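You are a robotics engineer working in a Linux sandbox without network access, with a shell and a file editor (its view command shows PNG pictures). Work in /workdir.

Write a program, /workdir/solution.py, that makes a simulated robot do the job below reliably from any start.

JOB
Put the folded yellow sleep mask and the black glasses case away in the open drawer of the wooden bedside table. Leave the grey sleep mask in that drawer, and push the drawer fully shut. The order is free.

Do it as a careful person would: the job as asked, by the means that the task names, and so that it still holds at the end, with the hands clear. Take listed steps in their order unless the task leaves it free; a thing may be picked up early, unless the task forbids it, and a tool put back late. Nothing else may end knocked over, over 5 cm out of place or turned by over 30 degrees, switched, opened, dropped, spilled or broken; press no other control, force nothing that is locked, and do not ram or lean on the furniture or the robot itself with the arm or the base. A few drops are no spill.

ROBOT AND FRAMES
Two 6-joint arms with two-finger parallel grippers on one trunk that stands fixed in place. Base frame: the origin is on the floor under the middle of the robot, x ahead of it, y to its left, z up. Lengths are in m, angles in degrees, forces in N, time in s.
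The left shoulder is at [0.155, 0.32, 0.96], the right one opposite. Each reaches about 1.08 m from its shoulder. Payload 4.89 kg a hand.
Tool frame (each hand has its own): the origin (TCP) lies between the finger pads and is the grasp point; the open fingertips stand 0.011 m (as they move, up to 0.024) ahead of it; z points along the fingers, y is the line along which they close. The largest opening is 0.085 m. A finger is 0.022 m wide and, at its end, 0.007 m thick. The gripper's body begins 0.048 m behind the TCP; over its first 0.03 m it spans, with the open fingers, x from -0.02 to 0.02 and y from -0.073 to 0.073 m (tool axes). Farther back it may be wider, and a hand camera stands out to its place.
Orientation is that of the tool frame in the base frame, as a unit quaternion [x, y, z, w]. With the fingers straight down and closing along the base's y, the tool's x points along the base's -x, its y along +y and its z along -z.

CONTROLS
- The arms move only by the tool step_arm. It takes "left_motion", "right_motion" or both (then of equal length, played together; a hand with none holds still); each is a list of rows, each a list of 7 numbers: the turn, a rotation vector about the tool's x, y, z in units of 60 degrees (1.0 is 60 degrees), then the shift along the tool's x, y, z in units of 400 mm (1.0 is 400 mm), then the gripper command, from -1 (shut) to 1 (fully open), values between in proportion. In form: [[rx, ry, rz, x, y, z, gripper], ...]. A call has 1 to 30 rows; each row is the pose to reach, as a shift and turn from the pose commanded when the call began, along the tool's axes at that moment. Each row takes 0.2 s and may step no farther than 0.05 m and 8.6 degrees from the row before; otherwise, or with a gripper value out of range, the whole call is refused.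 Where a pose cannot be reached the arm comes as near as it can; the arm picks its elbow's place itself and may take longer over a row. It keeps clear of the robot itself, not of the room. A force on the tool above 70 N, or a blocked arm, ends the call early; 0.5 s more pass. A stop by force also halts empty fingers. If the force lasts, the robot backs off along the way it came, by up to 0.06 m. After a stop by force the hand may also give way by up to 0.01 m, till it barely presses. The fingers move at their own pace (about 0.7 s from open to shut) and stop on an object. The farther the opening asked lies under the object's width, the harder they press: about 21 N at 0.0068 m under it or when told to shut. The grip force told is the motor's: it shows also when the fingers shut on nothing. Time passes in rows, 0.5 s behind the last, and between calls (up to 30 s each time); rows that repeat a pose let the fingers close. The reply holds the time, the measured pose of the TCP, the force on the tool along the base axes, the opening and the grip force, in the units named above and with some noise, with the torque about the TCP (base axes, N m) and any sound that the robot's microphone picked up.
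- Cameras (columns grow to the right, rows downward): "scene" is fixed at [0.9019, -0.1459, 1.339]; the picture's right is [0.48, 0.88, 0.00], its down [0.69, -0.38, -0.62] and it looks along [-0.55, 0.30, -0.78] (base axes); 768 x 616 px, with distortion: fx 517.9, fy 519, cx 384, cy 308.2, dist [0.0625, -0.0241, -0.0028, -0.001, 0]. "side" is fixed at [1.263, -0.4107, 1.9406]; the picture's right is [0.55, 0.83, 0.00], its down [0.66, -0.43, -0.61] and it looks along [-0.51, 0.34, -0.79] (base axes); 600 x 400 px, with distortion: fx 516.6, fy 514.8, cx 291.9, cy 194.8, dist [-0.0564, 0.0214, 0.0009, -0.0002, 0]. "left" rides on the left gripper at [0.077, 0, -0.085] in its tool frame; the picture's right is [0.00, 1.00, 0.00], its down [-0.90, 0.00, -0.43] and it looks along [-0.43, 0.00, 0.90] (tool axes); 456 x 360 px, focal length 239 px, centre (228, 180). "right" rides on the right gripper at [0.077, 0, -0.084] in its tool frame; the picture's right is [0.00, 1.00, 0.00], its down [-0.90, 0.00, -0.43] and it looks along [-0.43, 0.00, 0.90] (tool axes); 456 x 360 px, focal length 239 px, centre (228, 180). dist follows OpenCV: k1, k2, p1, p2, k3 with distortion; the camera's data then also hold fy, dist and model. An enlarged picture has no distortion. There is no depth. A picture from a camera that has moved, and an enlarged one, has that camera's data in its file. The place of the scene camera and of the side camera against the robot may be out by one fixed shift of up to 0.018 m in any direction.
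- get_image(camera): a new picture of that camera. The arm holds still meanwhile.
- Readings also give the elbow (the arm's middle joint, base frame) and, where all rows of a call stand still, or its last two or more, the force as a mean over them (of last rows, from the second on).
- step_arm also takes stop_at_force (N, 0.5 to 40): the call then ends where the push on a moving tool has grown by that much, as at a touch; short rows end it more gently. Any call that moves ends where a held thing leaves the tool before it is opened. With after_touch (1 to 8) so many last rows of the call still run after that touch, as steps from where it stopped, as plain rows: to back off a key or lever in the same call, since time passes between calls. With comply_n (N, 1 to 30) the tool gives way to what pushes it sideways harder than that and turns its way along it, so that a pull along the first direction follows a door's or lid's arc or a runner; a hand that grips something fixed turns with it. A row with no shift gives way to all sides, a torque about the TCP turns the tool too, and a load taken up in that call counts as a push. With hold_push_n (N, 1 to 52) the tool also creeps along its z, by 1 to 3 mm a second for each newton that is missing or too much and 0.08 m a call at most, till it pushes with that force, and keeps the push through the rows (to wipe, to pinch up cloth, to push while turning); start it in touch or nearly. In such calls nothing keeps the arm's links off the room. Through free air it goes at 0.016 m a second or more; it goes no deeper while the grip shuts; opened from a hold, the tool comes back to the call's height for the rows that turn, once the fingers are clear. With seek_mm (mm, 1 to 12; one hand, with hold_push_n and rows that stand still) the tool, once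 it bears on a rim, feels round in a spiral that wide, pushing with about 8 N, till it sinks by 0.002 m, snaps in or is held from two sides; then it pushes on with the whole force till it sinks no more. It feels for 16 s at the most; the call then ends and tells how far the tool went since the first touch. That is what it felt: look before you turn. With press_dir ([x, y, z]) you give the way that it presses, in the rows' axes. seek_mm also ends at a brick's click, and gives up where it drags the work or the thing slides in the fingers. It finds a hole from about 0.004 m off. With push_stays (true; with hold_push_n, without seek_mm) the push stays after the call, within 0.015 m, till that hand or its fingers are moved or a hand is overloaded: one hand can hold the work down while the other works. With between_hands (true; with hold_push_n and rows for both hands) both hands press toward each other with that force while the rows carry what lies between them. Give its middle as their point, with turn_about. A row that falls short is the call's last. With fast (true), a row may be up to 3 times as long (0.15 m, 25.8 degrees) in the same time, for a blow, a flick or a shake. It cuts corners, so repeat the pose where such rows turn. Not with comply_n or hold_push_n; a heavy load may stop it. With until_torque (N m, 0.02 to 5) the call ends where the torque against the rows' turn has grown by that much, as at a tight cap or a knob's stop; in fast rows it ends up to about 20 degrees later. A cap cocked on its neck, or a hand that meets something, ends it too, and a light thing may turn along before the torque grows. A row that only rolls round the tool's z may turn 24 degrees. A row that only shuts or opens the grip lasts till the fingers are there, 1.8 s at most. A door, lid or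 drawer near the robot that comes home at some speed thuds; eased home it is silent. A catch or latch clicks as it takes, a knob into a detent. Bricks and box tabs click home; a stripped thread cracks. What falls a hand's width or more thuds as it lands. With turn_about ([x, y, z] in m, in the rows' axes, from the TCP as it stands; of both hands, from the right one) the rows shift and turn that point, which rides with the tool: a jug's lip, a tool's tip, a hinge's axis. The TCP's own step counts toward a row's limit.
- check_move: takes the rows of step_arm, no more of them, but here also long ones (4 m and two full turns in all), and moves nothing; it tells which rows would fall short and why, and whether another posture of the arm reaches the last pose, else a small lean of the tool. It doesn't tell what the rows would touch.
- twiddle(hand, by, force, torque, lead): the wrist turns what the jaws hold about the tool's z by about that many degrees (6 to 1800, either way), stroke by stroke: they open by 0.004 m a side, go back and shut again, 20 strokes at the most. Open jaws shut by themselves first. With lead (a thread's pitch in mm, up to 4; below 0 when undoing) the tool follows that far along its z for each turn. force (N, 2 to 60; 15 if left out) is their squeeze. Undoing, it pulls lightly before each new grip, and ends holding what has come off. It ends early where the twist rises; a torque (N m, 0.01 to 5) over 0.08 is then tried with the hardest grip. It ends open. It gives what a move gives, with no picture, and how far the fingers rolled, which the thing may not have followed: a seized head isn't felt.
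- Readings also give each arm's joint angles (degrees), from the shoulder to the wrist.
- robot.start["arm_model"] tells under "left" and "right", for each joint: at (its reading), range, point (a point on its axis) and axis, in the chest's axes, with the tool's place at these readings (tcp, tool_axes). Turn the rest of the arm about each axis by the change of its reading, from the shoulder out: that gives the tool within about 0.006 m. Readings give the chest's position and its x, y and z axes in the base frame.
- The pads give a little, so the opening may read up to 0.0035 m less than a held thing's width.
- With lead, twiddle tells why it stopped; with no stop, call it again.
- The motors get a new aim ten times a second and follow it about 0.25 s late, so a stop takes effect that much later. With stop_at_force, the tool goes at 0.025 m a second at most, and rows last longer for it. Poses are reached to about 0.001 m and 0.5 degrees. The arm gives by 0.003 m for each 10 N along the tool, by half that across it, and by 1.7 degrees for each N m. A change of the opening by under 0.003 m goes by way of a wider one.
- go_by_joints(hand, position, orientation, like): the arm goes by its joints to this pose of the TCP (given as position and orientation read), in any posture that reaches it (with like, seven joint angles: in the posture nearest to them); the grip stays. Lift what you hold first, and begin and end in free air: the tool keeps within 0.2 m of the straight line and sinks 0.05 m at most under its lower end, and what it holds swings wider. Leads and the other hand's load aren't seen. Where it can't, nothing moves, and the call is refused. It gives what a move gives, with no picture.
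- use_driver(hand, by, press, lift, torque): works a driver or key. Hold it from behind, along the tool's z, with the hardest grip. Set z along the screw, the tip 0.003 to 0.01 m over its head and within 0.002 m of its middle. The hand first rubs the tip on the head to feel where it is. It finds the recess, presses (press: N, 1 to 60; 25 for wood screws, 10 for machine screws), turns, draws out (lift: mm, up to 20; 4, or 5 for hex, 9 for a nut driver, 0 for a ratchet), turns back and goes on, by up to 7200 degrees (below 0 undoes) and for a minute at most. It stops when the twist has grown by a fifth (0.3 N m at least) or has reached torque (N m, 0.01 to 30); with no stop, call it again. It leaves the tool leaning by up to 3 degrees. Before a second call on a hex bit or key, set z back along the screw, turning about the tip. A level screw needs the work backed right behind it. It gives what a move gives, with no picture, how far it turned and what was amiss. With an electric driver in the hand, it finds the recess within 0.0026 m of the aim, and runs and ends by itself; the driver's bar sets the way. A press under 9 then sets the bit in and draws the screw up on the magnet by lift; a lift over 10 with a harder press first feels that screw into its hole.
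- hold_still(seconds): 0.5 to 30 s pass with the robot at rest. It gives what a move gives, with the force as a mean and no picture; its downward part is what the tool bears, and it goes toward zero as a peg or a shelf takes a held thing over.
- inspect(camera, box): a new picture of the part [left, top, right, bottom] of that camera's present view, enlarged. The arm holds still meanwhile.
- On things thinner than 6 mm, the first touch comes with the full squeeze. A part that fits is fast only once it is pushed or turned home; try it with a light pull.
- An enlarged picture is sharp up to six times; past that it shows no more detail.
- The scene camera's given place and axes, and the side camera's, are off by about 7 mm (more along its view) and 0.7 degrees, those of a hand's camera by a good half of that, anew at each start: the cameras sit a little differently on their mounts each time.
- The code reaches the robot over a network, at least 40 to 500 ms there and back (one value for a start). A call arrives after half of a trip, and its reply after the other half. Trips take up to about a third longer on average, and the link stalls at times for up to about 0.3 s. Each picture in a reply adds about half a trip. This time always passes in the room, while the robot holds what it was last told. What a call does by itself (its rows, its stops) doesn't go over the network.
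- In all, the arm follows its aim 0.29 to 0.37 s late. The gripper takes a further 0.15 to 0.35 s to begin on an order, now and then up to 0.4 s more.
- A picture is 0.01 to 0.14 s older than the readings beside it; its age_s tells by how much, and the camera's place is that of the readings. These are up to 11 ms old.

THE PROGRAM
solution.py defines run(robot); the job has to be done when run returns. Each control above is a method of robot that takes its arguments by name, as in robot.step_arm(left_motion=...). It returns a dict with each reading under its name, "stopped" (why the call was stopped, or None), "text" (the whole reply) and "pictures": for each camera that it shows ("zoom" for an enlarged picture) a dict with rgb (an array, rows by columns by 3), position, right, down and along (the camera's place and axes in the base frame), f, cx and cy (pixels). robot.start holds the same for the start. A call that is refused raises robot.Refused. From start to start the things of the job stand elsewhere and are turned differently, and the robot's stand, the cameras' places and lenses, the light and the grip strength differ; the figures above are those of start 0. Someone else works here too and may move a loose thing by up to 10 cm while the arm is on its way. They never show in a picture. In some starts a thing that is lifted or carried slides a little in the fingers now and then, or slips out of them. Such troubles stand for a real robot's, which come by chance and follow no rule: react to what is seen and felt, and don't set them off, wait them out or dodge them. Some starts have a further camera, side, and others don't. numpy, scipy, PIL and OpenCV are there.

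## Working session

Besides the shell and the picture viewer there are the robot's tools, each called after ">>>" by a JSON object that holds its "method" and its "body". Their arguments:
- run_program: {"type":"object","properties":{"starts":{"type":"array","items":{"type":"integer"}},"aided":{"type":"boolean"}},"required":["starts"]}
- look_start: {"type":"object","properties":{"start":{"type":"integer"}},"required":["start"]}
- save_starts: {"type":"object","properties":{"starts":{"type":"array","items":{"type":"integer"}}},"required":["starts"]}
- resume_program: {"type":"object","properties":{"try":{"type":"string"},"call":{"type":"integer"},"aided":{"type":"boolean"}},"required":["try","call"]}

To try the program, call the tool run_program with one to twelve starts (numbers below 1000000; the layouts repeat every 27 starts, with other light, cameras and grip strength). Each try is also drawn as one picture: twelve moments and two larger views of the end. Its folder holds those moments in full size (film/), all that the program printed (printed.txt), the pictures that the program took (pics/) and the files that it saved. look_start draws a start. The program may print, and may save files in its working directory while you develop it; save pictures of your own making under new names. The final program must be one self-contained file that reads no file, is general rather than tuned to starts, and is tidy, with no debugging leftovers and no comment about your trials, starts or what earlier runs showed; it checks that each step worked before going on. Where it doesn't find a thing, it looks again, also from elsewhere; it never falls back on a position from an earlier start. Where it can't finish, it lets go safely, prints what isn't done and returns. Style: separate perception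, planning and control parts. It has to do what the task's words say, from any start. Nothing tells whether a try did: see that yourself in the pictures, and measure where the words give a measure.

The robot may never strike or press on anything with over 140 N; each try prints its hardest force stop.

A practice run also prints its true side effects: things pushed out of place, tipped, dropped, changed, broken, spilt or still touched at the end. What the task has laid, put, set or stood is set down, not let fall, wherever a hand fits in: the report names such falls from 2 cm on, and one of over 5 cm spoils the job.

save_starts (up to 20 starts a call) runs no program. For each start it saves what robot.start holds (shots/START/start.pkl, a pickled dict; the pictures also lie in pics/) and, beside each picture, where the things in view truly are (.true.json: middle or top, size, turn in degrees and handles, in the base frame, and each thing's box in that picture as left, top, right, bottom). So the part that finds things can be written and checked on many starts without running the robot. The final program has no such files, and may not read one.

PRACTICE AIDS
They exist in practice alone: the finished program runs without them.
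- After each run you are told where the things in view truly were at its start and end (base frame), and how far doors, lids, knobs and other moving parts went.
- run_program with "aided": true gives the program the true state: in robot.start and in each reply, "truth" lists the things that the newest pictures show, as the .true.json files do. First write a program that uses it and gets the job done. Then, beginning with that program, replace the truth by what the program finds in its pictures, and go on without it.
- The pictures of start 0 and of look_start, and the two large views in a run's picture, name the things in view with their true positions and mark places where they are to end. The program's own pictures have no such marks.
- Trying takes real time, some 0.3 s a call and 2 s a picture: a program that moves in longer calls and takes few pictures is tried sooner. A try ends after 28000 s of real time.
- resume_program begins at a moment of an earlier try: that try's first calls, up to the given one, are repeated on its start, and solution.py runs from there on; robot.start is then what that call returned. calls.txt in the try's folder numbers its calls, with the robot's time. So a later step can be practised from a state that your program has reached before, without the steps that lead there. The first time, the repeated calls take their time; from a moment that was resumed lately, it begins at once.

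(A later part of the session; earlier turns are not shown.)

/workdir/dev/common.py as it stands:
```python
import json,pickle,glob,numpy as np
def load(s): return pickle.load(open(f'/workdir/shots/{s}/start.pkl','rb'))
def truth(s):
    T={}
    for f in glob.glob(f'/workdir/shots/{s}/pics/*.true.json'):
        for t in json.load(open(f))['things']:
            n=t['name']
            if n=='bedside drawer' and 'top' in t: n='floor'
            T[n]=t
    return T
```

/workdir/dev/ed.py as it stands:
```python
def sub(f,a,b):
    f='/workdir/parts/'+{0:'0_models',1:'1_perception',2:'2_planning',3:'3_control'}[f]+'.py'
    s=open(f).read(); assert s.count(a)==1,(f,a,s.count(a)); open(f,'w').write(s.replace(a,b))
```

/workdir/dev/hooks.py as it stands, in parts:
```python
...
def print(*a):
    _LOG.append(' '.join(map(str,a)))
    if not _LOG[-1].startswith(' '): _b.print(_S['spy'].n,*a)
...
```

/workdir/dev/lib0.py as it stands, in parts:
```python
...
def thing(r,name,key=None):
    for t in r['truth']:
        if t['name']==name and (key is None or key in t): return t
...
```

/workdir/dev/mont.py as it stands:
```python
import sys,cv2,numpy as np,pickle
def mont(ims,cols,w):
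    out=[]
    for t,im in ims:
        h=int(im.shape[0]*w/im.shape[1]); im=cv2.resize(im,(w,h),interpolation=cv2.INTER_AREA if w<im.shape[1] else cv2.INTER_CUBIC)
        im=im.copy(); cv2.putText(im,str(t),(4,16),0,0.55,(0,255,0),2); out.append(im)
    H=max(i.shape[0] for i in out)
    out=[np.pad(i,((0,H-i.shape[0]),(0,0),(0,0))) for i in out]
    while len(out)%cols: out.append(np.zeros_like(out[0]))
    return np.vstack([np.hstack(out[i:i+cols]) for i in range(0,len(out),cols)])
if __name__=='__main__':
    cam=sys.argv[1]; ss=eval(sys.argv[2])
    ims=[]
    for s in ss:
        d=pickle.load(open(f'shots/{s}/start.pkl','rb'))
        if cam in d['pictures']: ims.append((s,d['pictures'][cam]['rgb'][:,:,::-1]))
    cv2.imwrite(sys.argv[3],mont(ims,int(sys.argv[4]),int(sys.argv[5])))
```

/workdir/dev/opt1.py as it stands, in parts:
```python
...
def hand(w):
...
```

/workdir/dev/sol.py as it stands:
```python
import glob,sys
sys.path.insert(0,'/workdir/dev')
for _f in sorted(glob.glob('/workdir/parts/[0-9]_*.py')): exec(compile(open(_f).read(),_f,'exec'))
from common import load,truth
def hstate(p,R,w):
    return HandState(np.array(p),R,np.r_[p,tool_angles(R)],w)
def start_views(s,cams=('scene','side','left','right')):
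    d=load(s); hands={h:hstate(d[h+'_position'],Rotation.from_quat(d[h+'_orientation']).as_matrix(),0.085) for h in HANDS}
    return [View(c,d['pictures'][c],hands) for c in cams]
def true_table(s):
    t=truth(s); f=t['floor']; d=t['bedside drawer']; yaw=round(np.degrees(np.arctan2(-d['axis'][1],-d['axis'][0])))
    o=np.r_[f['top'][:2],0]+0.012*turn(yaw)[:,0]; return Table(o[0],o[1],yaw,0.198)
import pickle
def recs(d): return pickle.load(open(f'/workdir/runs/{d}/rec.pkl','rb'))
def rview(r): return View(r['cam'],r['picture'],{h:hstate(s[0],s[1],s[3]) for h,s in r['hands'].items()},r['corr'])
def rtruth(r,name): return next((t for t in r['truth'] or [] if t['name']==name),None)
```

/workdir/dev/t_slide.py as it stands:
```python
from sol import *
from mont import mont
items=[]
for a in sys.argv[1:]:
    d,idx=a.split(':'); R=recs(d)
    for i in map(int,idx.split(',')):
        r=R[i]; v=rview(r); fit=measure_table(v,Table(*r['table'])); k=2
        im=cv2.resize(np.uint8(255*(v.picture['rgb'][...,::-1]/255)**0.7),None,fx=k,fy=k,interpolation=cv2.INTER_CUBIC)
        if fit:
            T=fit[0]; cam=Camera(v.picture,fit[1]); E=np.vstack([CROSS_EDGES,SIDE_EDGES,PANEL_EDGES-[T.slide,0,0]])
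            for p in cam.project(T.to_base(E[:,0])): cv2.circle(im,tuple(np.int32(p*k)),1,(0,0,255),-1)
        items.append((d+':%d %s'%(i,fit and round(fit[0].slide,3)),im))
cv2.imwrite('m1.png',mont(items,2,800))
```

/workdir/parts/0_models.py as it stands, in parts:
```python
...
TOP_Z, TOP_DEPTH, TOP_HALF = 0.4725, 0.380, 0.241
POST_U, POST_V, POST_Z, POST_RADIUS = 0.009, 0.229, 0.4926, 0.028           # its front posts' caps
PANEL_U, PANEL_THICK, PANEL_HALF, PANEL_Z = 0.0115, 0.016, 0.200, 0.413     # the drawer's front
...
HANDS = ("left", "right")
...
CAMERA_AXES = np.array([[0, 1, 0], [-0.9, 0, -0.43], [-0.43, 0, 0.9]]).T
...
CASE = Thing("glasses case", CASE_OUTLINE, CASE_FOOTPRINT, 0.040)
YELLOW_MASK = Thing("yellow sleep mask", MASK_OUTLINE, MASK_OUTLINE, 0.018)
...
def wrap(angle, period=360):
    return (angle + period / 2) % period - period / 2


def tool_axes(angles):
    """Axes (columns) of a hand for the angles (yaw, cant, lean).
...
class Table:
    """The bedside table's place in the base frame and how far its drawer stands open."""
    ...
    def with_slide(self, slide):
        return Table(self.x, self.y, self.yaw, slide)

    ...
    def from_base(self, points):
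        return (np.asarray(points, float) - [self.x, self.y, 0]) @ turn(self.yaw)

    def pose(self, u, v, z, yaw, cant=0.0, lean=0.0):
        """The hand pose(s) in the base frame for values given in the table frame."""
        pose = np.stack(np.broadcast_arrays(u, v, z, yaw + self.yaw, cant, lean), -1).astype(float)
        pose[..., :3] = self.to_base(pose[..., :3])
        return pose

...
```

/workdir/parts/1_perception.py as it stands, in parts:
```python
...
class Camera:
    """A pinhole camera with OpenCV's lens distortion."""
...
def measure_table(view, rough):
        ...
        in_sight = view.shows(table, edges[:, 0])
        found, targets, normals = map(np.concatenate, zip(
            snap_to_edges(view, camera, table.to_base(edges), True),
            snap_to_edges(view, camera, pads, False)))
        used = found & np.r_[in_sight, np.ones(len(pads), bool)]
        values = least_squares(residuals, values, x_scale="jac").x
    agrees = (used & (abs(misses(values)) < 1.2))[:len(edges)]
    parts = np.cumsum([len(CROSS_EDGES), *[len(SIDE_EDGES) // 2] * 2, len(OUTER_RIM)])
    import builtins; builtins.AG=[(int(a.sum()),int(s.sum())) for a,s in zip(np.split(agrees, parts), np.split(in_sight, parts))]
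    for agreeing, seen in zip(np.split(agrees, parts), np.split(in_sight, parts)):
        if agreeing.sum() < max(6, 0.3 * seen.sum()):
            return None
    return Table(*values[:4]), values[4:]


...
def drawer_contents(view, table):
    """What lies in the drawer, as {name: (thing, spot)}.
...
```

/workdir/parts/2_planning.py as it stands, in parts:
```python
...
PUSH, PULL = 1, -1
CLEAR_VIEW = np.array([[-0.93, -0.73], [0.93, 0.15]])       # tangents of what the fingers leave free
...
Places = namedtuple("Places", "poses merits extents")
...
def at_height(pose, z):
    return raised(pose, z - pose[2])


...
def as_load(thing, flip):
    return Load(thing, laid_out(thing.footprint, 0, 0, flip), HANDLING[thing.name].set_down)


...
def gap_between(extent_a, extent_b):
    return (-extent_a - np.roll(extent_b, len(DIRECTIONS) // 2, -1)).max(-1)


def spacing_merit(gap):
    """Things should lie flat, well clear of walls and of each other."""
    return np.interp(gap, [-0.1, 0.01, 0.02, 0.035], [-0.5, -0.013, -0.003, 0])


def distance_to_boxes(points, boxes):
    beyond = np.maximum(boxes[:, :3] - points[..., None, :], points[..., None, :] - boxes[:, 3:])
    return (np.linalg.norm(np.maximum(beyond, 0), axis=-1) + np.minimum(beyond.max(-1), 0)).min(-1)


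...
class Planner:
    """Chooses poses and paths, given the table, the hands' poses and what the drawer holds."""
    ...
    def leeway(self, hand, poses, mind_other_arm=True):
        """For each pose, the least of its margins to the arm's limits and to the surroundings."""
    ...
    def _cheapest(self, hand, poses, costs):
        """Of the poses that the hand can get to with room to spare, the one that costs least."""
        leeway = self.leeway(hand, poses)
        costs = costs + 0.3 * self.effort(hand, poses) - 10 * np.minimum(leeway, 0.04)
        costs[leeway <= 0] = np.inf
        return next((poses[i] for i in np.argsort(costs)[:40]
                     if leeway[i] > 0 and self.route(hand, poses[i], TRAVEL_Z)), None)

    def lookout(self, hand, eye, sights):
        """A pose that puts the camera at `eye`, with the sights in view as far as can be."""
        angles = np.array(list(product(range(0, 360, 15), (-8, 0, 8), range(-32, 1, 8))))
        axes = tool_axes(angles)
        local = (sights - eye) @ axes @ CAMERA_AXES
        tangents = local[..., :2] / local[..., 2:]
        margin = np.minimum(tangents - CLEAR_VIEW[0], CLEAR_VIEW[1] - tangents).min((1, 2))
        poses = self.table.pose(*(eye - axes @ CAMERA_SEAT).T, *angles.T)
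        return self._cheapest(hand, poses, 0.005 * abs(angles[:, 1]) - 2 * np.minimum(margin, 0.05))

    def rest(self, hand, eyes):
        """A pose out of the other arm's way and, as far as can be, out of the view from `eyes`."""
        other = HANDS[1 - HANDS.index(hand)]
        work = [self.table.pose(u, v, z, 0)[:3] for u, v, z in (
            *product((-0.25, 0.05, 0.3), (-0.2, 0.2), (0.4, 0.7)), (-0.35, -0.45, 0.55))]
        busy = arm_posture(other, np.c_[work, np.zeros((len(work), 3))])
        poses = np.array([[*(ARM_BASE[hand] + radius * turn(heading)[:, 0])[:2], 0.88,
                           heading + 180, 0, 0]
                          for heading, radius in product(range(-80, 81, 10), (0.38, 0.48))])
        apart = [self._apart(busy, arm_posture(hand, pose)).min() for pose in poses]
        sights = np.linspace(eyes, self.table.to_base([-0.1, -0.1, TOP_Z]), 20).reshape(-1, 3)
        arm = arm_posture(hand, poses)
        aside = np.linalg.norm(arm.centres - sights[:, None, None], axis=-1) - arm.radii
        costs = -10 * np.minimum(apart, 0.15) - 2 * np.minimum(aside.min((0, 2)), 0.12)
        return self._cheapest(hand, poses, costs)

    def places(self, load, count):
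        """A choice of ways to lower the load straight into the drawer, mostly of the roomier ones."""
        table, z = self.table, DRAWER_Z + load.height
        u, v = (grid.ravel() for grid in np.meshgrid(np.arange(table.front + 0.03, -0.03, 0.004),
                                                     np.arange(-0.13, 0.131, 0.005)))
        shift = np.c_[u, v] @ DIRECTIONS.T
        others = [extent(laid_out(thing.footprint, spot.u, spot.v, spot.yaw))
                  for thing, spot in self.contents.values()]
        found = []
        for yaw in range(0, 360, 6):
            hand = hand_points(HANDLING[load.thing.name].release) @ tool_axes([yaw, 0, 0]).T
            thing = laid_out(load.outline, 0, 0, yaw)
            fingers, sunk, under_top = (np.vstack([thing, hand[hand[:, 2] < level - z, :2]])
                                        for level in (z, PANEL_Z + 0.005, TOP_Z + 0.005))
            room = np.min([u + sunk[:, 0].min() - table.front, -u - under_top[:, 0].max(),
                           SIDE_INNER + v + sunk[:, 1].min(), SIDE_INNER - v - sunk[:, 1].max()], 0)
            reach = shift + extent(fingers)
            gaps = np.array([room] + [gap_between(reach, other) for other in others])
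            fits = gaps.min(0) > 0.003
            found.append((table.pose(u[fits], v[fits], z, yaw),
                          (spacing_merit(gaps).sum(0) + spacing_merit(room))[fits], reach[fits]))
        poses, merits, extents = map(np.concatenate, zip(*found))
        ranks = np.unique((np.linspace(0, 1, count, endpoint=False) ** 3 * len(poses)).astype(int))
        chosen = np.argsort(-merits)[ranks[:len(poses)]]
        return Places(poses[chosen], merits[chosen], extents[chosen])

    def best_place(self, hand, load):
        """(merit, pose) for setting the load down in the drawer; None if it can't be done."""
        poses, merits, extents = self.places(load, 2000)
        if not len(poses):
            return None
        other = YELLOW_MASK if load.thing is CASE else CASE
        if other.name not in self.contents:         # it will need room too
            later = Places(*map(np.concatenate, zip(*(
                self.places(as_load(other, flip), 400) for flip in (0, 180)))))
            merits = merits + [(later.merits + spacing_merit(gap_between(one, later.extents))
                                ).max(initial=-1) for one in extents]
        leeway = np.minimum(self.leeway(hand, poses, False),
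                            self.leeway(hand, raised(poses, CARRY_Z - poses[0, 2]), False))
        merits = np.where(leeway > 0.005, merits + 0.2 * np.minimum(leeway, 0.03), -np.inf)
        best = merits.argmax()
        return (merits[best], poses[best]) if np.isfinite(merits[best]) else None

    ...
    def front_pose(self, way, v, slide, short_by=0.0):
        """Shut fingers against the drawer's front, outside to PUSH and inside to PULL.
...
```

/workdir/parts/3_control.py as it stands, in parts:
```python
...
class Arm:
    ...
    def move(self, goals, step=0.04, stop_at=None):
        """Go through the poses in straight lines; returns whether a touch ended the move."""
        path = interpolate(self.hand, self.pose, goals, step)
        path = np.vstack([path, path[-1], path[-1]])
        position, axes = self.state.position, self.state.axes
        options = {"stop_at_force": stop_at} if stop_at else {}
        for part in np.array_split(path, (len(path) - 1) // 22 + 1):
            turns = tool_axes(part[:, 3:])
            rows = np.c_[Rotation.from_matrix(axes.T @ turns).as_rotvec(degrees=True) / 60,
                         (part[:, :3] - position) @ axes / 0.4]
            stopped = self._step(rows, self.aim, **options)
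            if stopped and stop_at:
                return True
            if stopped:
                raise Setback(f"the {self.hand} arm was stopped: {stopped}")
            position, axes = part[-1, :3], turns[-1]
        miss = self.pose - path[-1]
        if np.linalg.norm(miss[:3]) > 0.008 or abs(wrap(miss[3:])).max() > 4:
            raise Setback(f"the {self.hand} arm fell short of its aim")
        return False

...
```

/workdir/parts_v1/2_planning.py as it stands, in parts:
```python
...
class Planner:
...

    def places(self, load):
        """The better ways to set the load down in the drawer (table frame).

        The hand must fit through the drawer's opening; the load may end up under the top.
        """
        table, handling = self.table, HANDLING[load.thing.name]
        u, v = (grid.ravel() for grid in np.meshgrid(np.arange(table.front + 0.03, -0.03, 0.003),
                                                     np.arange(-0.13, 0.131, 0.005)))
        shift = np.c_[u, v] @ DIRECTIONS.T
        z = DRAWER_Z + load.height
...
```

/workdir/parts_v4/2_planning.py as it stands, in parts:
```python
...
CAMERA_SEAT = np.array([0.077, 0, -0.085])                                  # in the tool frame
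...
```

```bash
cd /workdir/dev; python3 - <<'EOF'
from ed import sub
sub(2,'''        margin = np.minimum(tangents - CLEAR_VIEW[0], CLEAR_VIEW[1] - tangents).min((1, 2))
''','''        margin = np.minimum(tangents - CLEAR_VIEW[0], CLEAR_VIEW[1] - tangents).min((1, 2))
        cut_off = np.maximum(CLEAR_VIEW[0] - tangents, 0).max((1, 2))
        costs = 0.005 * abs(angles[:, 1]) - 2 * np.minimum(margin, 0.05) + 20 * cut_off
''')
sub(2,"return self._cheapest(hand, poses, 0.005 * abs(angles[:, 1]) - 2 * np.minimum(margin, 0.05))","return self._cheapest(hand, poses, costs)")
EOF
cat > t_look.py <<'EOF'
from sol import *
seen=set()
for s in range(27):
    T=true_table(s); key=(round(T.x,2),round(T.y,2),T.yaw)
    if key in seen: continue
    seen.add(key)
    v=start_views(s,('left','right')); poses={'left':v[0].hand.pose,'right':v[1].hand.pose}; out=[]
    for slide in (0.198,0.262):
      T=T.with_slide(slide)
      for h in HANDS:
        o=HANDS[1-HANDS.index(h)]; P=Planner(T,dict(poses),{}); P.poses[o]=P.rest(o,[[0,0,5.]])
        rim=np.array([(u, side * v, z) for side in (1, -1) for u, v, z in ((T.front - PANEL_THICK, PANEL_HALF, PANEL_Z), (0, POST_V, TOP_Z))])
        if slide>0.2: P.poses[h]=at_height(P.front_pose(PULL,-0.06,slide,0.03),0.58)
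        eye=np.array([min(T.front+.18,0),0,.78]); p=P.lookout(h,eye,rim)
        if p is None: out.append(h[0]+' none'); continue
        ang=p[3:]-[T.yaw,0,0]; l=(rim-eye)@tool_axes(ang)@CAMERA_AXES; t=l[:,:2]/l[:,2:]
        out.append('%s %4.0f %3.0f %3.0f m%5.2f c%5.2f lee %.3f'%(h[0],*ang,np.minimum(t-CLEAR_VIEW[0],CLEAR_VIEW[1]-t).min(),(t-CLEAR_VIEW[0]).min(),P.leeway(h,[p])[0]))
    print('%2d'%s,' | '.join(out))
EOF
python3 t_look.py; python3 t_slide.py 023_start24:17 022_start15:10 040_start30:5 040_start33:19
```

```text
 0 l  180   0 -24 m 0.18 c 0.18 lee 0.070 | r  345   0   0 m-0.01 c-0.01 lee 0.023 | l  180   0 -24 m 0.00 c 0.16 lee 0.070 | r  345   8 -16 m-0.27 c 0.11 lee 0.018
 1 l  180   0 -24 m 0.18 c 0.18 lee 0.070 | r   15   8   0 m-0.03 c 0.02 lee 0.009 | l  180   0 -24 m 0.00 c 0.16 lee 0.070 | r  180   0 -24 m 0.00 c 0.16 lee 0.029
 2 l  180   0 -24 m 0.18 c 0.18 lee 0.070 | r   15   8   0 m-0.03 c 0.02 lee 0.009 | l  180   0 -24 m 0.00 c 0.16 lee 0.070 | r   15   8  -8 m-0.17 c 0.00 lee 0.007
 4 l  180   0 -24 m 0.18 c 0.18 lee 0.070 | r   15   8   0 m-0.03 c 0.02 lee 0.025 | l  180   0 -24 m 0.00 c 0.16 lee 0.070 | r  180   0 -24 m 0.00 c 0.16 lee 0.044
 6 l  180   0 -24 m 0.18 c 0.18 lee 0.070 | r    0   0   0 m 0.10 c 0.10 lee 0.046 | l  180   0 -24 m 0.00 c 0.16 lee 0.070 | r  180   0 -24 m 0.00 c 0.16 lee 0.045
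 9 l  180   0 -24 m 0.18 c 0.18 lee 0.070 | r   15   8   0 m-0.03 c 0.02 lee 0.016 | l  180   0 -24 m 0.00 c 0.16 lee 0.070 | r   15   8  -8 m-0.17 c 0.00 lee 0.015
12 l  180   0 -24 m 0.18 c 0.18 lee 0.070 | r    0   0   0 m 0.10 c 0.10 lee 0.004 | l  180   0 -24 m 0.00 c 0.16 lee 0.070 | r  180   0 -24 m 0.00 c 0.16 lee 0.002
15 l  180   0 -24 m 0.18 c 0.18 lee 0.070 | r  180   0 -24 m 0.18 c 0.18 lee 0.033 | l  180   0 -24 m 0.00 c 0.16 lee 0.070 | r  180   0 -24 m 0.00 c 0.16 lee 0.064
21 l none | r  180   0 -24 m 0.18 c 0.18 lee 0.056 | l none | r  180   0 -24 m 0.00 c 0.16 lee 0.070
```

View /workdir/dev/m1.png

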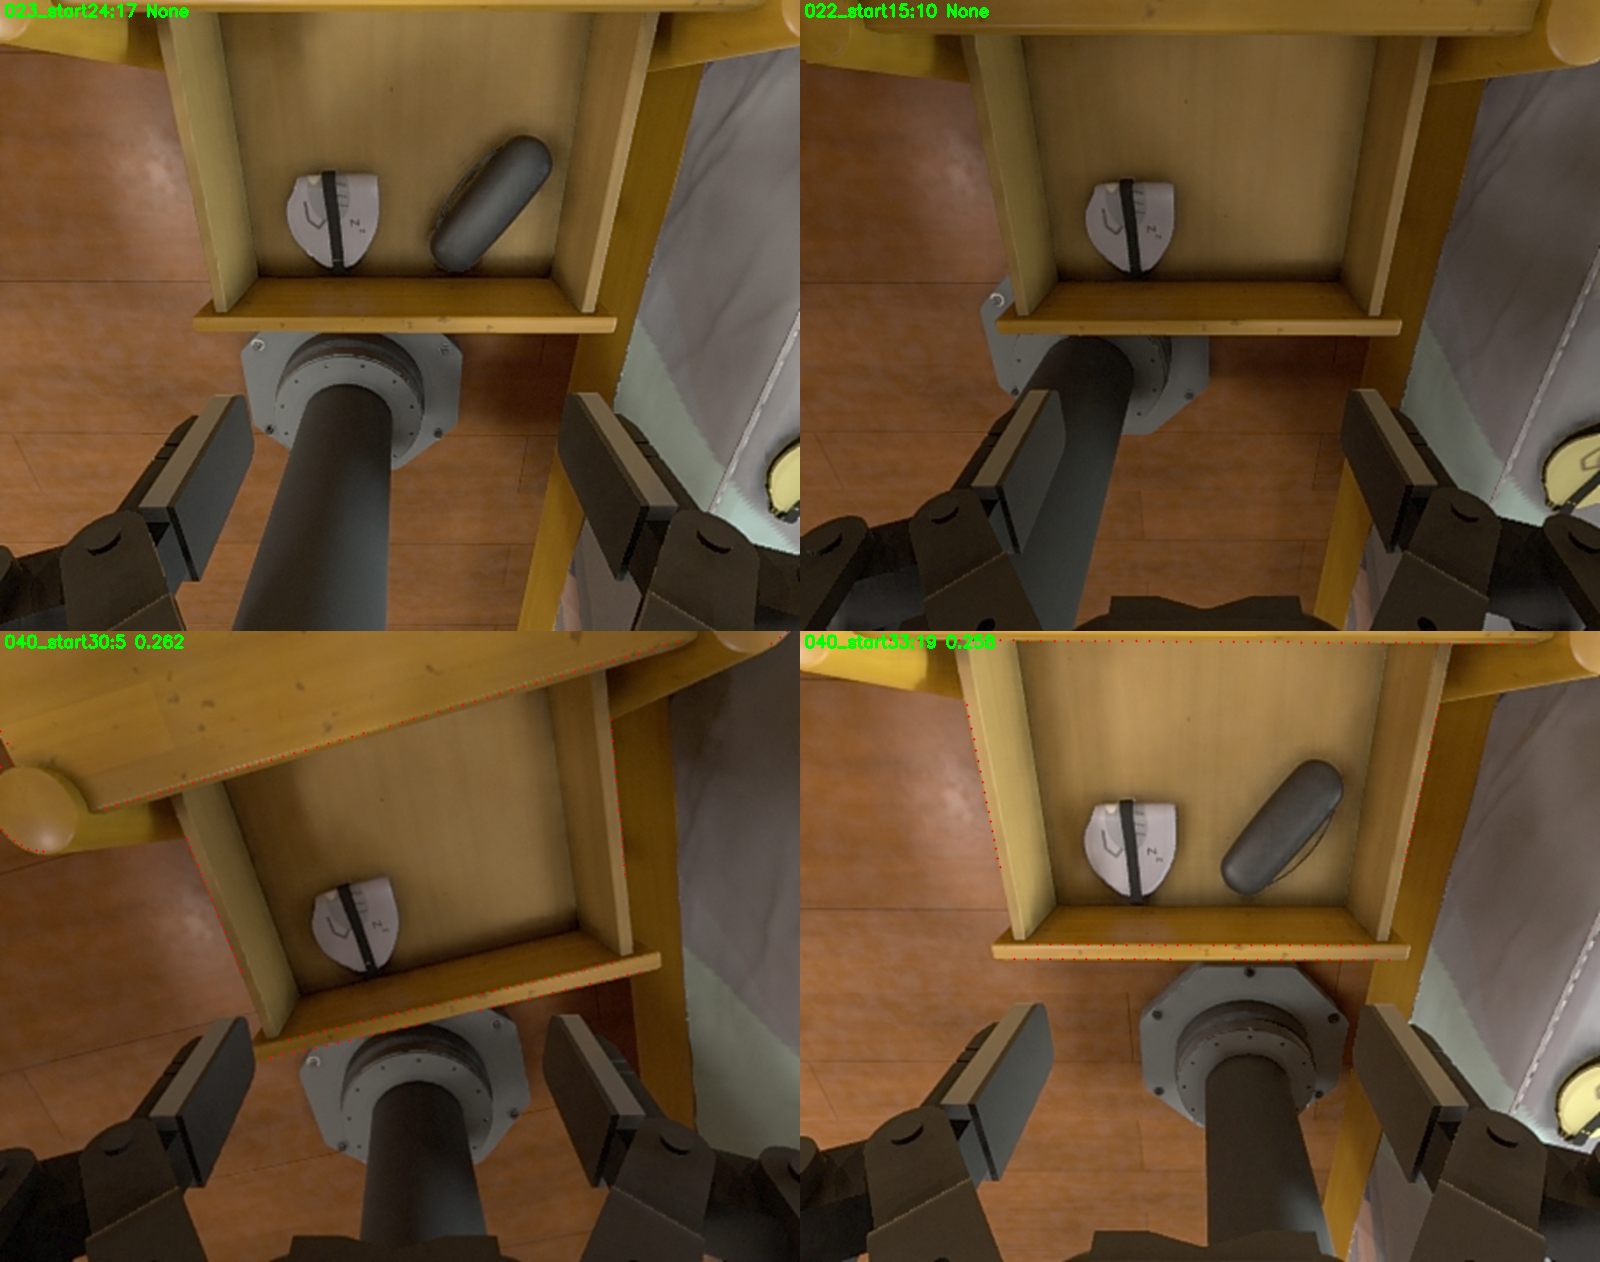

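```bash
cd /workdir/dev; python3 - <<'EOF'
from ed import sub
s=open('/workdir/parts/2_planning.py').read(); i=s.index('    def lookout('); j=s.index('    def rest(')
s=s[:i]+'''    def lookout(self, hand, eye, sights):
        """A pose that puts the camera near `eye`, with the sights in view as far as can be."""
        options = np.array(list(product((-0.04, 0), (-0.04, 0, 0.04), (0, 0.06),
                                        range(0, 360, 15), (-8, 0, 8), range(-32, 1, 8))))
        shifts, angles = options[:, :3], options[:, 3:]
        eyes, axes = eye + shifts, tool_axes(angles)
        local = (sights - eyes[:, None]) @ axes @ CAMERA_AXES
        tangents = local[..., :2] / local[..., 2:]
        to_border = (tangents - CLEAR_VIEW[0]).min((1, 2))
        to_fingers = (CLEAR_VIEW[1] - tangents).min((1, 2))
        costs = (np.linalg.norm(shifts, axis=1) + 0.005 * abs(angles[:, 1])
                 - 10 * np.minimum(to_border, 0.07) - 2 * np.minimum(to_fingers, 0.05))
        poses = self.table.pose(*(eyes - axes @ CAMERA_SEAT).T, *angles.T)
        return self._cheapest(hand, poses, costs)

'''+s[j:]
open('/workdir/parts/2_planning.py','w').write(s)
sub(1,"    import builtins; builtins.AG=[(int(a.sum()),int(s.sum())) for a,s in zip(np.split(agrees, parts), np.split(in_sight, parts))]\n","")
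sub(3,'''        miss = self.pose - path[-1]
        if np.linalg.norm(miss[:3]) > 0.008 or abs(wrap(miss[3:])).max() > 4:
''','''        miss, length = self.pose - path[-1], np.linalg.norm(np.diff(path[:, :3], axis=0), axis=1).sum()
        if np.linalg.norm(miss[:3]) > 0.008 + 0.01 * length or abs(wrap(miss[3:])).max() > 4:
''')
EOF
python3 - <<'EOF'
s=open('/workdir/dev/t_look.py').read()
s=s.replace("ang=p[3:]-[T.yaw,0,0]; l=","ang=p[3:]-[T.yaw,0,0]; e0=eye; eye=T.from_base(p[:3])+tool_axes(ang)@CAMERA_SEAT; l=").replace("'%s %4.0f","'%s %s %4.0f").replace("%(h[0],*ang","%(h[0],np.int32(np.round((eye-e0)*100)),*ang")
open('/workdir/dev/t_look.py','w').write(s)
EOF
time python3 t_look.py
```

```text
 0 l [0 0 0]  180   0 -24 m 0.18 c 0.18 lee 0.070 | r [ 0 -4  6]  345   0   0 m 0.08 c 0.08 lee 0.022 | l [-4  0  6]  180   0 -16 m 0.06 c 0.16 lee 0.070 | r [-4 -4  6]  180   0 -16 m 0.06 c 0.16 lee 0.038
 1 l [0 0 0]  180   0 -24 m 0.18 c 0.18 lee 0.070 | r [-4 -4  0]  180   0 -16 m 0.06 c 0.12 lee 0.044 | l [-4  0  6]  180   0 -16 m 0.06 c 0.16 lee 0.070 | r [-4  0  6]  180   0 -16 m 0.06 c 0.16 lee 0.051
 2 l [0 0 0]  180   0 -24 m 0.18 c 0.18 lee 0.070 | r [-4  0  6]  345   0  -8 m 0.03 c 0.09 lee 0.022 | l [-4  0  6]  180   0 -16 m 0.06 c 0.16 lee 0.070 | r [-4  0  6]  180   0 -16 m 0.06 c 0.16 lee 0.040
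 4 l [0 0 0]  180   0 -24 m 0.18 c 0.18 lee 0.070 | r [-4  0  0]  180   0 -16 m 0.12 c 0.12 lee 0.051 | l [-4  0  6]  180   0 -16 m 0.06 c 0.16 lee 0.070 | r [-4  0  6]  180   0 -16 m 0.06 c 0.16 lee 0.070
 6 l [0 0 0]  180   0 -24 m 0.18 c 0.18 lee 0.070 | r [-4  0  0]  180   0 -16 m 0.12 c 0.12 lee 0.051 | l [-4  0  6]  180   0 -16 m 0.06 c 0.16 lee 0.070 | r [-4  0  6]  180   0 -16 m 0.06 c 0.16 lee 0.070
 9 l [0 0 0]  180   0 -24 m 0.18 c 0.18 lee 0.070 | r [-4  0  6]  165  -8 -16 m 0.03 c 0.08 lee 0.011 | l [-4  0  6]  180   0 -16 m 0.06 c 0.16 lee 0.070 | r [-4  0  6]  180   0 -16 m 0.06 c 0.16 lee 0.049
12 l [0 0 0]  180   0 -24 m 0.18 c 0.18 lee 0.070 | r [-4  0  6]  165  -8 -16 m 0.03 c 0.08 lee 0.033 | l [-4  0  6]  180   0 -16 m 0.06 c 0.16 lee 0.070 | r [-4 -4  6]  180  -8 -16 m 0.04 c 0.13 lee 0.038
15 l [0 0 0]  180   0 -24 m 0.18 c 0.18 lee 0.070 | r [-4  0  0]  180   0 -16 m 0.12 c 0.12 lee 0.064 | l [-4  0  6]  180   0 -16 m 0.06 c 0.16 lee 0.070 | r [-4  0  6]  180   0 -16 m 0.06 c 0.16 lee 0.067
21 l none | r [0 0 0]  180   0 -24 m 0.18 c 0.18 lee 0.056 | l none | r [-4  0  6]  180   0 -16 m 0.06 c 0.16 lee 0.070
real	0m53.457s
user	0m19.628s
sys	0m33.998s
```

```bash
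cd /workdir/dev; python3 - <<'EOF'
from ed import sub
sub(2,"- 2 * np.minimum(to_fingers, 0.05))","- 2 * np.minimum(to_fingers, 0))")
EOF
grep -E "measure_table|grey" ../runs/040_start35/log.txt | head -8 | cut -c1-170; cat > t_place.py <<'EOF'
from sol import *
import time
for d in sys.argv[1:]:
    R=recs(d); i=next(i for i,r in enumerate(R) if r['load']); r=R[i]; T=Table(*r['table'])
    k=max(k for k in range(i) if R[k]['caller']=='look_from'); v=rview(R[k]); v.camera=Camera(v.picture,r['corr']); C=drawer_contents(v,T)
    P=Planner(T,{h:s[2] for h,s in r['hands'].items()},C); print(d,T.slide,[(n,np.round(s[1],3)) for n,s in C.items()])
    for h in HANDS:
        for flip in (0,180):
            t0=time.time(); b=P.best_place(h,as_load(CASE,flip)); print('  ',h,flip,b and (round(b[0],4),np.round(T.from_base(b[1][:3]),3),b[1][3]-T.yaw),round(time.time()-t0,1))
EOF
python3 t_place.py 040_start35 040_start41 040_start30
```

```text
  measure_table 4 ([0.4859, 0.2666, 45.2681, 0.1985], [1.8, 4.5, 4.0, -1.6, 0.9, 1.8], ('err', [-0.6, 1.0]))
  find 4 grey sleep mask 0.95 [-0.089, 0.076, 0.307, 182.0, 0.0] TRUE [-0.1033, 0.0764, 0.315] yaw False tilt None z 0.327
  measure_table 5 ([0.4832, 0.2666, 45.3196, 0.2591], [1.8, 4.6, 4.4, -1.5, -1.4, 0.8], ('err', [-0.3, -0.6]))
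  find 5 grey sleep mask 0.95 [-0.1496, 0.076, 0.307, 182.0, 0.0] TRUE [-0.1649, 0.0749, 0.315] yaw False tilt None z 0.327
  measure_table 10 ([0.4844, 0.2659, 45.4718, 0.2593], [0.8, 3.1, 3.5, -0.6, 1.1, 2.9], ('err', [-0.5, 1.0]))
  find 10 grey sleep mask 0.95 [-0.1498, 0.076, 0.307, 182.0, 0.0] TRUE [-0.1651, 0.0767, 0.315] yaw False tilt None z 0.327
  measure_table 17 ([0.4844, 0.266, 45.5255, 0.259], [0.8, 3.1, 3.4, -0.9, 1.4, 2.8], ('err', [-0.9, 1.0]))
  find 17 grey sleep mask 0.89 [-0.1495, 0.078, 0.307, 184.0, 0.0] TRUE [-0.1651, 0.0768, 0.315] yaw False tilt None z 0.327
040_start35 0.25929025646032344 [('grey sleep mask', array([-1.50e-01,  7.60e-02,  3.07e-01,  1.82e+02,  0.00e+00]))]
   left 0 (np.float64(-0.0844), array([-0.094, -0.03 ,  0.334]), np.float64(162.0)) 0.6
   left 180 (np.float64(-0.0844), array([-0.094, -0.03 ,  0.334]), np.float64(162.0)) 0.6
   right 0 (np.float64(-0.0839), array([-0.094, -0.03 ,  0.334]), np.float64(162.0)) 0.6
   right 180 (np.float64(-0.0839), array([-0.094, -0.03 ,  0.334]), np.float64(162.0)) 0.6
040_start41 0.2560826834359479 [('grey sleep mask', array([-1.47e-01,  7.60e-02,  3.07e-01,  1.82e+02,  0.00e+00]))]
   left 0 (np.float64(-0.0545), array([-0.139, -0.085,  0.334]), np.float64(324.0)) 0.6
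   left 180 (np.float64(-0.0545), array([-0.139, -0.085,  0.334]), np.float64(324.0)) 0.6
   right 0 (np.float64(-0.0541), array([-0.139, -0.085,  0.334]), np.float64(324.0)) 0.6
   right 180 (np.float64(-0.0541), array([-0.139, -0.085,  0.334]), np.float64(324.0)) 0.6
040_start30 0.25870763124922946 [('grey sleep mask', array([-1.49e-01,  7.60e-02,  3.07e-01,  1.82e+02,  0.00e+00]))]
   left 0 (np.float64(-0.0512), array([-0.141, -0.085,  0.334]), np.float64(324.0)) 0.6
   left 180 (np.float64(-0.0613), array([-0.137, -0.085,  0.334]), np.float64(132.0)) 0.6
   right 0 (np.float64(-0.0522), array([-0.141, -0.085,  0.334]), np.float64(324.0)) 0.6
   right 180 (np.float64(-0.0628), array([-0.137, -0.085,  0.334]), np.float64(132.0)) 0.6
```

```bash
cd /workdir/dev; python3 - <<'EOF'
from ed import sub
sub(2,'''    def places(self, load, count):
        """A choice of ways to lower the load straight into the drawer, mostly of the roomier ones."""''','''    def places(self, load):
        """All ways to lower the load straight into the drawer."""''')
s=open('/workdir/parts/2_planning.py').read(); i=s.index('        poses, merits, extents = map(np.concatenate, zip(*found))'); j=s.index('        leeway = np.minimum(self.leeway(hand, poses, False),')
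s=s[:i]+'''        return joined(found)

    def best_place(self, hand, load):
        """(merit, pose) for setting the load down in the drawer; None if it can't be done."""
        places = self.places(load)
        if not len(places.poses):
            return None
        other, merits = YELLOW_MASK if load.thing is CASE else CASE, places.merits
        if other.name not in self.contents:
            merits = shared_merits(places, joined(self.places(as_load(other, f)) for f in (0, 180)))
        roomiest = np.argsort(-merits)[:3000]
        poses, merits = places.poses[roomiest], merits[roomiest]
'''+s[j:]
s=s.replace('''def distance_to_boxes(''','''def joined(places):
    poses, merits, extents = map(np.concatenate, zip(*places))
    return Places(poses, merits, np.float32(extents))


def shared_merits(places, later):
    """The merit of each place together with that of a well-matched place for a later thing.

    The later places that are tried are the best answers to a spread of the first ones, and then
    to the best of them.
    """
    if not len(later.poses):
        return places.merits
    best = np.full(len(places.poses), -np.inf)
    seeds = np.linspace(0, len(best) - 1, 40).astype(int)
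    for _ in range(2):
        answers = {(later.merits + spacing_merit(gap_between(later.extents, one))).argmax()
                   for one in places.extents[seeds]}
        for i in answers:
            gaps = gap_between(places.extents, later.extents[i])
            best = np.maximum(best, places.merits + later.merits[i] + spacing_merit(gaps))
        seeds = np.argsort(-best)[:200:20]
    return best


def distance_to_boxes(''')
open('/workdir/parts/2_planning.py','w').write(s)
EOF
python3 t_place.py 040_start35 040_start41 040_start30 040_start36 040_start33 040_start40; cat > t_brute.py <<'EOF'
from sol import *
for d in sys.argv[1:]:
    R=recs(d); i=next(i for i,r in enumerate(R) if r['load']); r=R[i]; T=Table(*r['table'])
    k=max(k for k in range(i) if R[k]['caller']=='look_from'); v=rview(R[k]); v.camera=Camera(v.picture,r['corr']); C=drawer_contents(v,T)
    P=Planner(T,{h:s[2] for h,s in r['hands'].items()},C); a=P.places(as_load(CASE,0)); b=joined(P.places(as_load(YELLOW_MASK,f)) for f in (0,180))
    m=shared_merits(a,b); best=m.max(); print(d,len(a.poses),len(b.poses),best)
    bm=b.merits.max(); bi=None
    for j in np.argsort(-a.merits):
        if a.merits[j]+bm<best: break
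        ok=b.merits>best-a.merits[j]
        if not ok.any(): continue
        x=a.merits[j]+(b.merits[ok]+spacing_merit(gap_between(b.extents[ok],a.extents[j]))).max()
        if x>best: best,bi=x,j
    print('   brute',best,bi and (np.round(T.from_base(a.poses[bi,:3]),3),a.poses[bi,3]-T.yaw))
EOF
python3 t_brute.py 040_start35 040_start41 040_start30
```

```text
040_start35 0.25929025646032344 [('grey sleep mask', array([-1.50e-01,  7.60e-02,  3.07e-01,  1.82e+02,  0.00e+00]))]
   left 0 (np.float64(-0.0411), array([-0.142, -0.085,  0.334]), np.float64(324.0)) 1.0
   left 180 (np.float64(-0.0411), array([-0.142, -0.085,  0.334]), np.float64(324.0)) 0.9
   right 0 (np.float64(-0.0406), array([-0.142, -0.085,  0.334]), np.float64(324.0)) 0.9
   right 180 (np.float64(-0.0406), array([-0.142, -0.085,  0.334]), np.float64(324.0)) 1.0
040_start41 0.2560826834359479 [('grey sleep mask', array([-1.47e-01,  7.60e-02,  3.07e-01,  1.82e+02,  0.00e+00]))]
   left 0 (np.float64(-0.0476), array([-0.139, -0.085,  0.334]), np.float64(324.0)) 0.9
   left 180 (np.float64(-0.0476), array([-0.139, -0.085,  0.334]), np.float64(324.0)) 0.9
   right 0 (np.float64(-0.0471), array([-0.139, -0.085,  0.334]), np.float64(324.0)) 0.9
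   right 180 (np.float64(-0.0471), array([-0.139, -0.085,  0.334]), np.float64(324.0)) 0.9
040_start30 0.25870763124922946 [('grey sleep mask', array([-1.49e-01,  7.60e-02,  3.07e-01,  1.82e+02,  0.00e+00]))]
   left 0 (np.float64(-0.0421), array([-0.141, -0.085,  0.334]), np.float64(324.0)) 1.1
   left 180 (np.float64(-0.0421), array([-0.141, -0.085,  0.334]), np.float64(324.0)) 0.9
   right 0 (np.float64(-0.0431), array([-0.141, -0.085,  0.334]), np.float64(324.0)) 0.9
   right 180 (np.float64(-0.0431), array([-0.141, -0.085,  0.334]), np.float64(324.0)) 0.9
040_start36 0.26011003940410843 [('grey sleep mask', array([-1.51e-01,  7.60e-02,  3.07e-01,  1.82e+02,  0.00e+00]))]
   left 0 (np.float64(-0.0389), array([-0.143, -0.085,  0.334]), np.float64(324.0)) 0.9
   left 180 (np.float64(-0.0389), array([-0.143, -0.085,  0.334]), np.float64(324.0)) 0.9
   right 0 (np.float64(-0.0399), array([-0.143, -0.085,  0.334]), np.float64(324.0)) 1.0
   right 180 (np.float64(-0.0399), array([-0.143, -0.085,  0.334]), np.float64(324.0)) 0.9
040_start33 0.25925272591978804 [('grey sleep mask', array([-1.50e-01,  7.60e-02,  3.07e-01,  1.82e+02,  0.00e+00]))]
   left 0 (np.float64(-0.041), array([-0.142, -0.08 ,  0.334]), np.float64(126.0)) 0.9
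   left 180 (np.float64(-0.041), array([-0.142, -0.08 ,  0.334]), np.float64(126.0)) 0.9
   right 0 (np.float64(-0.0406), array([-0.142, -0.085,  0.334]), np.float64(324.0)) 0.9
   right 180 (np.float64(-0.0406), array([-0.142, -0.085,  0.334]), np.float64(324.0)) 0.9
040_start40 0.2564153609209234 [('grey sleep mask', array([-1.47e-01,  7.60e-02,  3.07e-01,  1.82e+02,  0.00e+00]))]
   left 0 (np.float64(-0.047), array([-0.139, -0.085,  0.334]), np.float64(324.0)) 0.9
   left 180 (np.float64(-0.047), array([-0.139, -0.085,  0.334]), np.float64(324.0)) 0.9
   right 0 (np.float64(-0.0464), array([-0.139, -0.085,  0.334]), np.float64(324.0)) 0.9
   right 180 (np.float64(-0.0464), array([-0.139, -0.085,  0.334]), np.float64(324.0)) 0.9
040_start35 10350 44705 -0.046534182357514935
   brute -0.04653418235751493 (array([-0.142, -0.085,  0.334]), np.float64(324.0))
040_start41 9733 42545 -0.05294932840626599
   brute -0.05294932840626598 (array([-0.139, -0.085,  0.334]), np.float64(324.0))
040_start30 10266 44132 -0.04769943277970292
   brute -0.04769943277970291 (array([-0.141, -0.085,  0.334]), np.float64(324.0))
```

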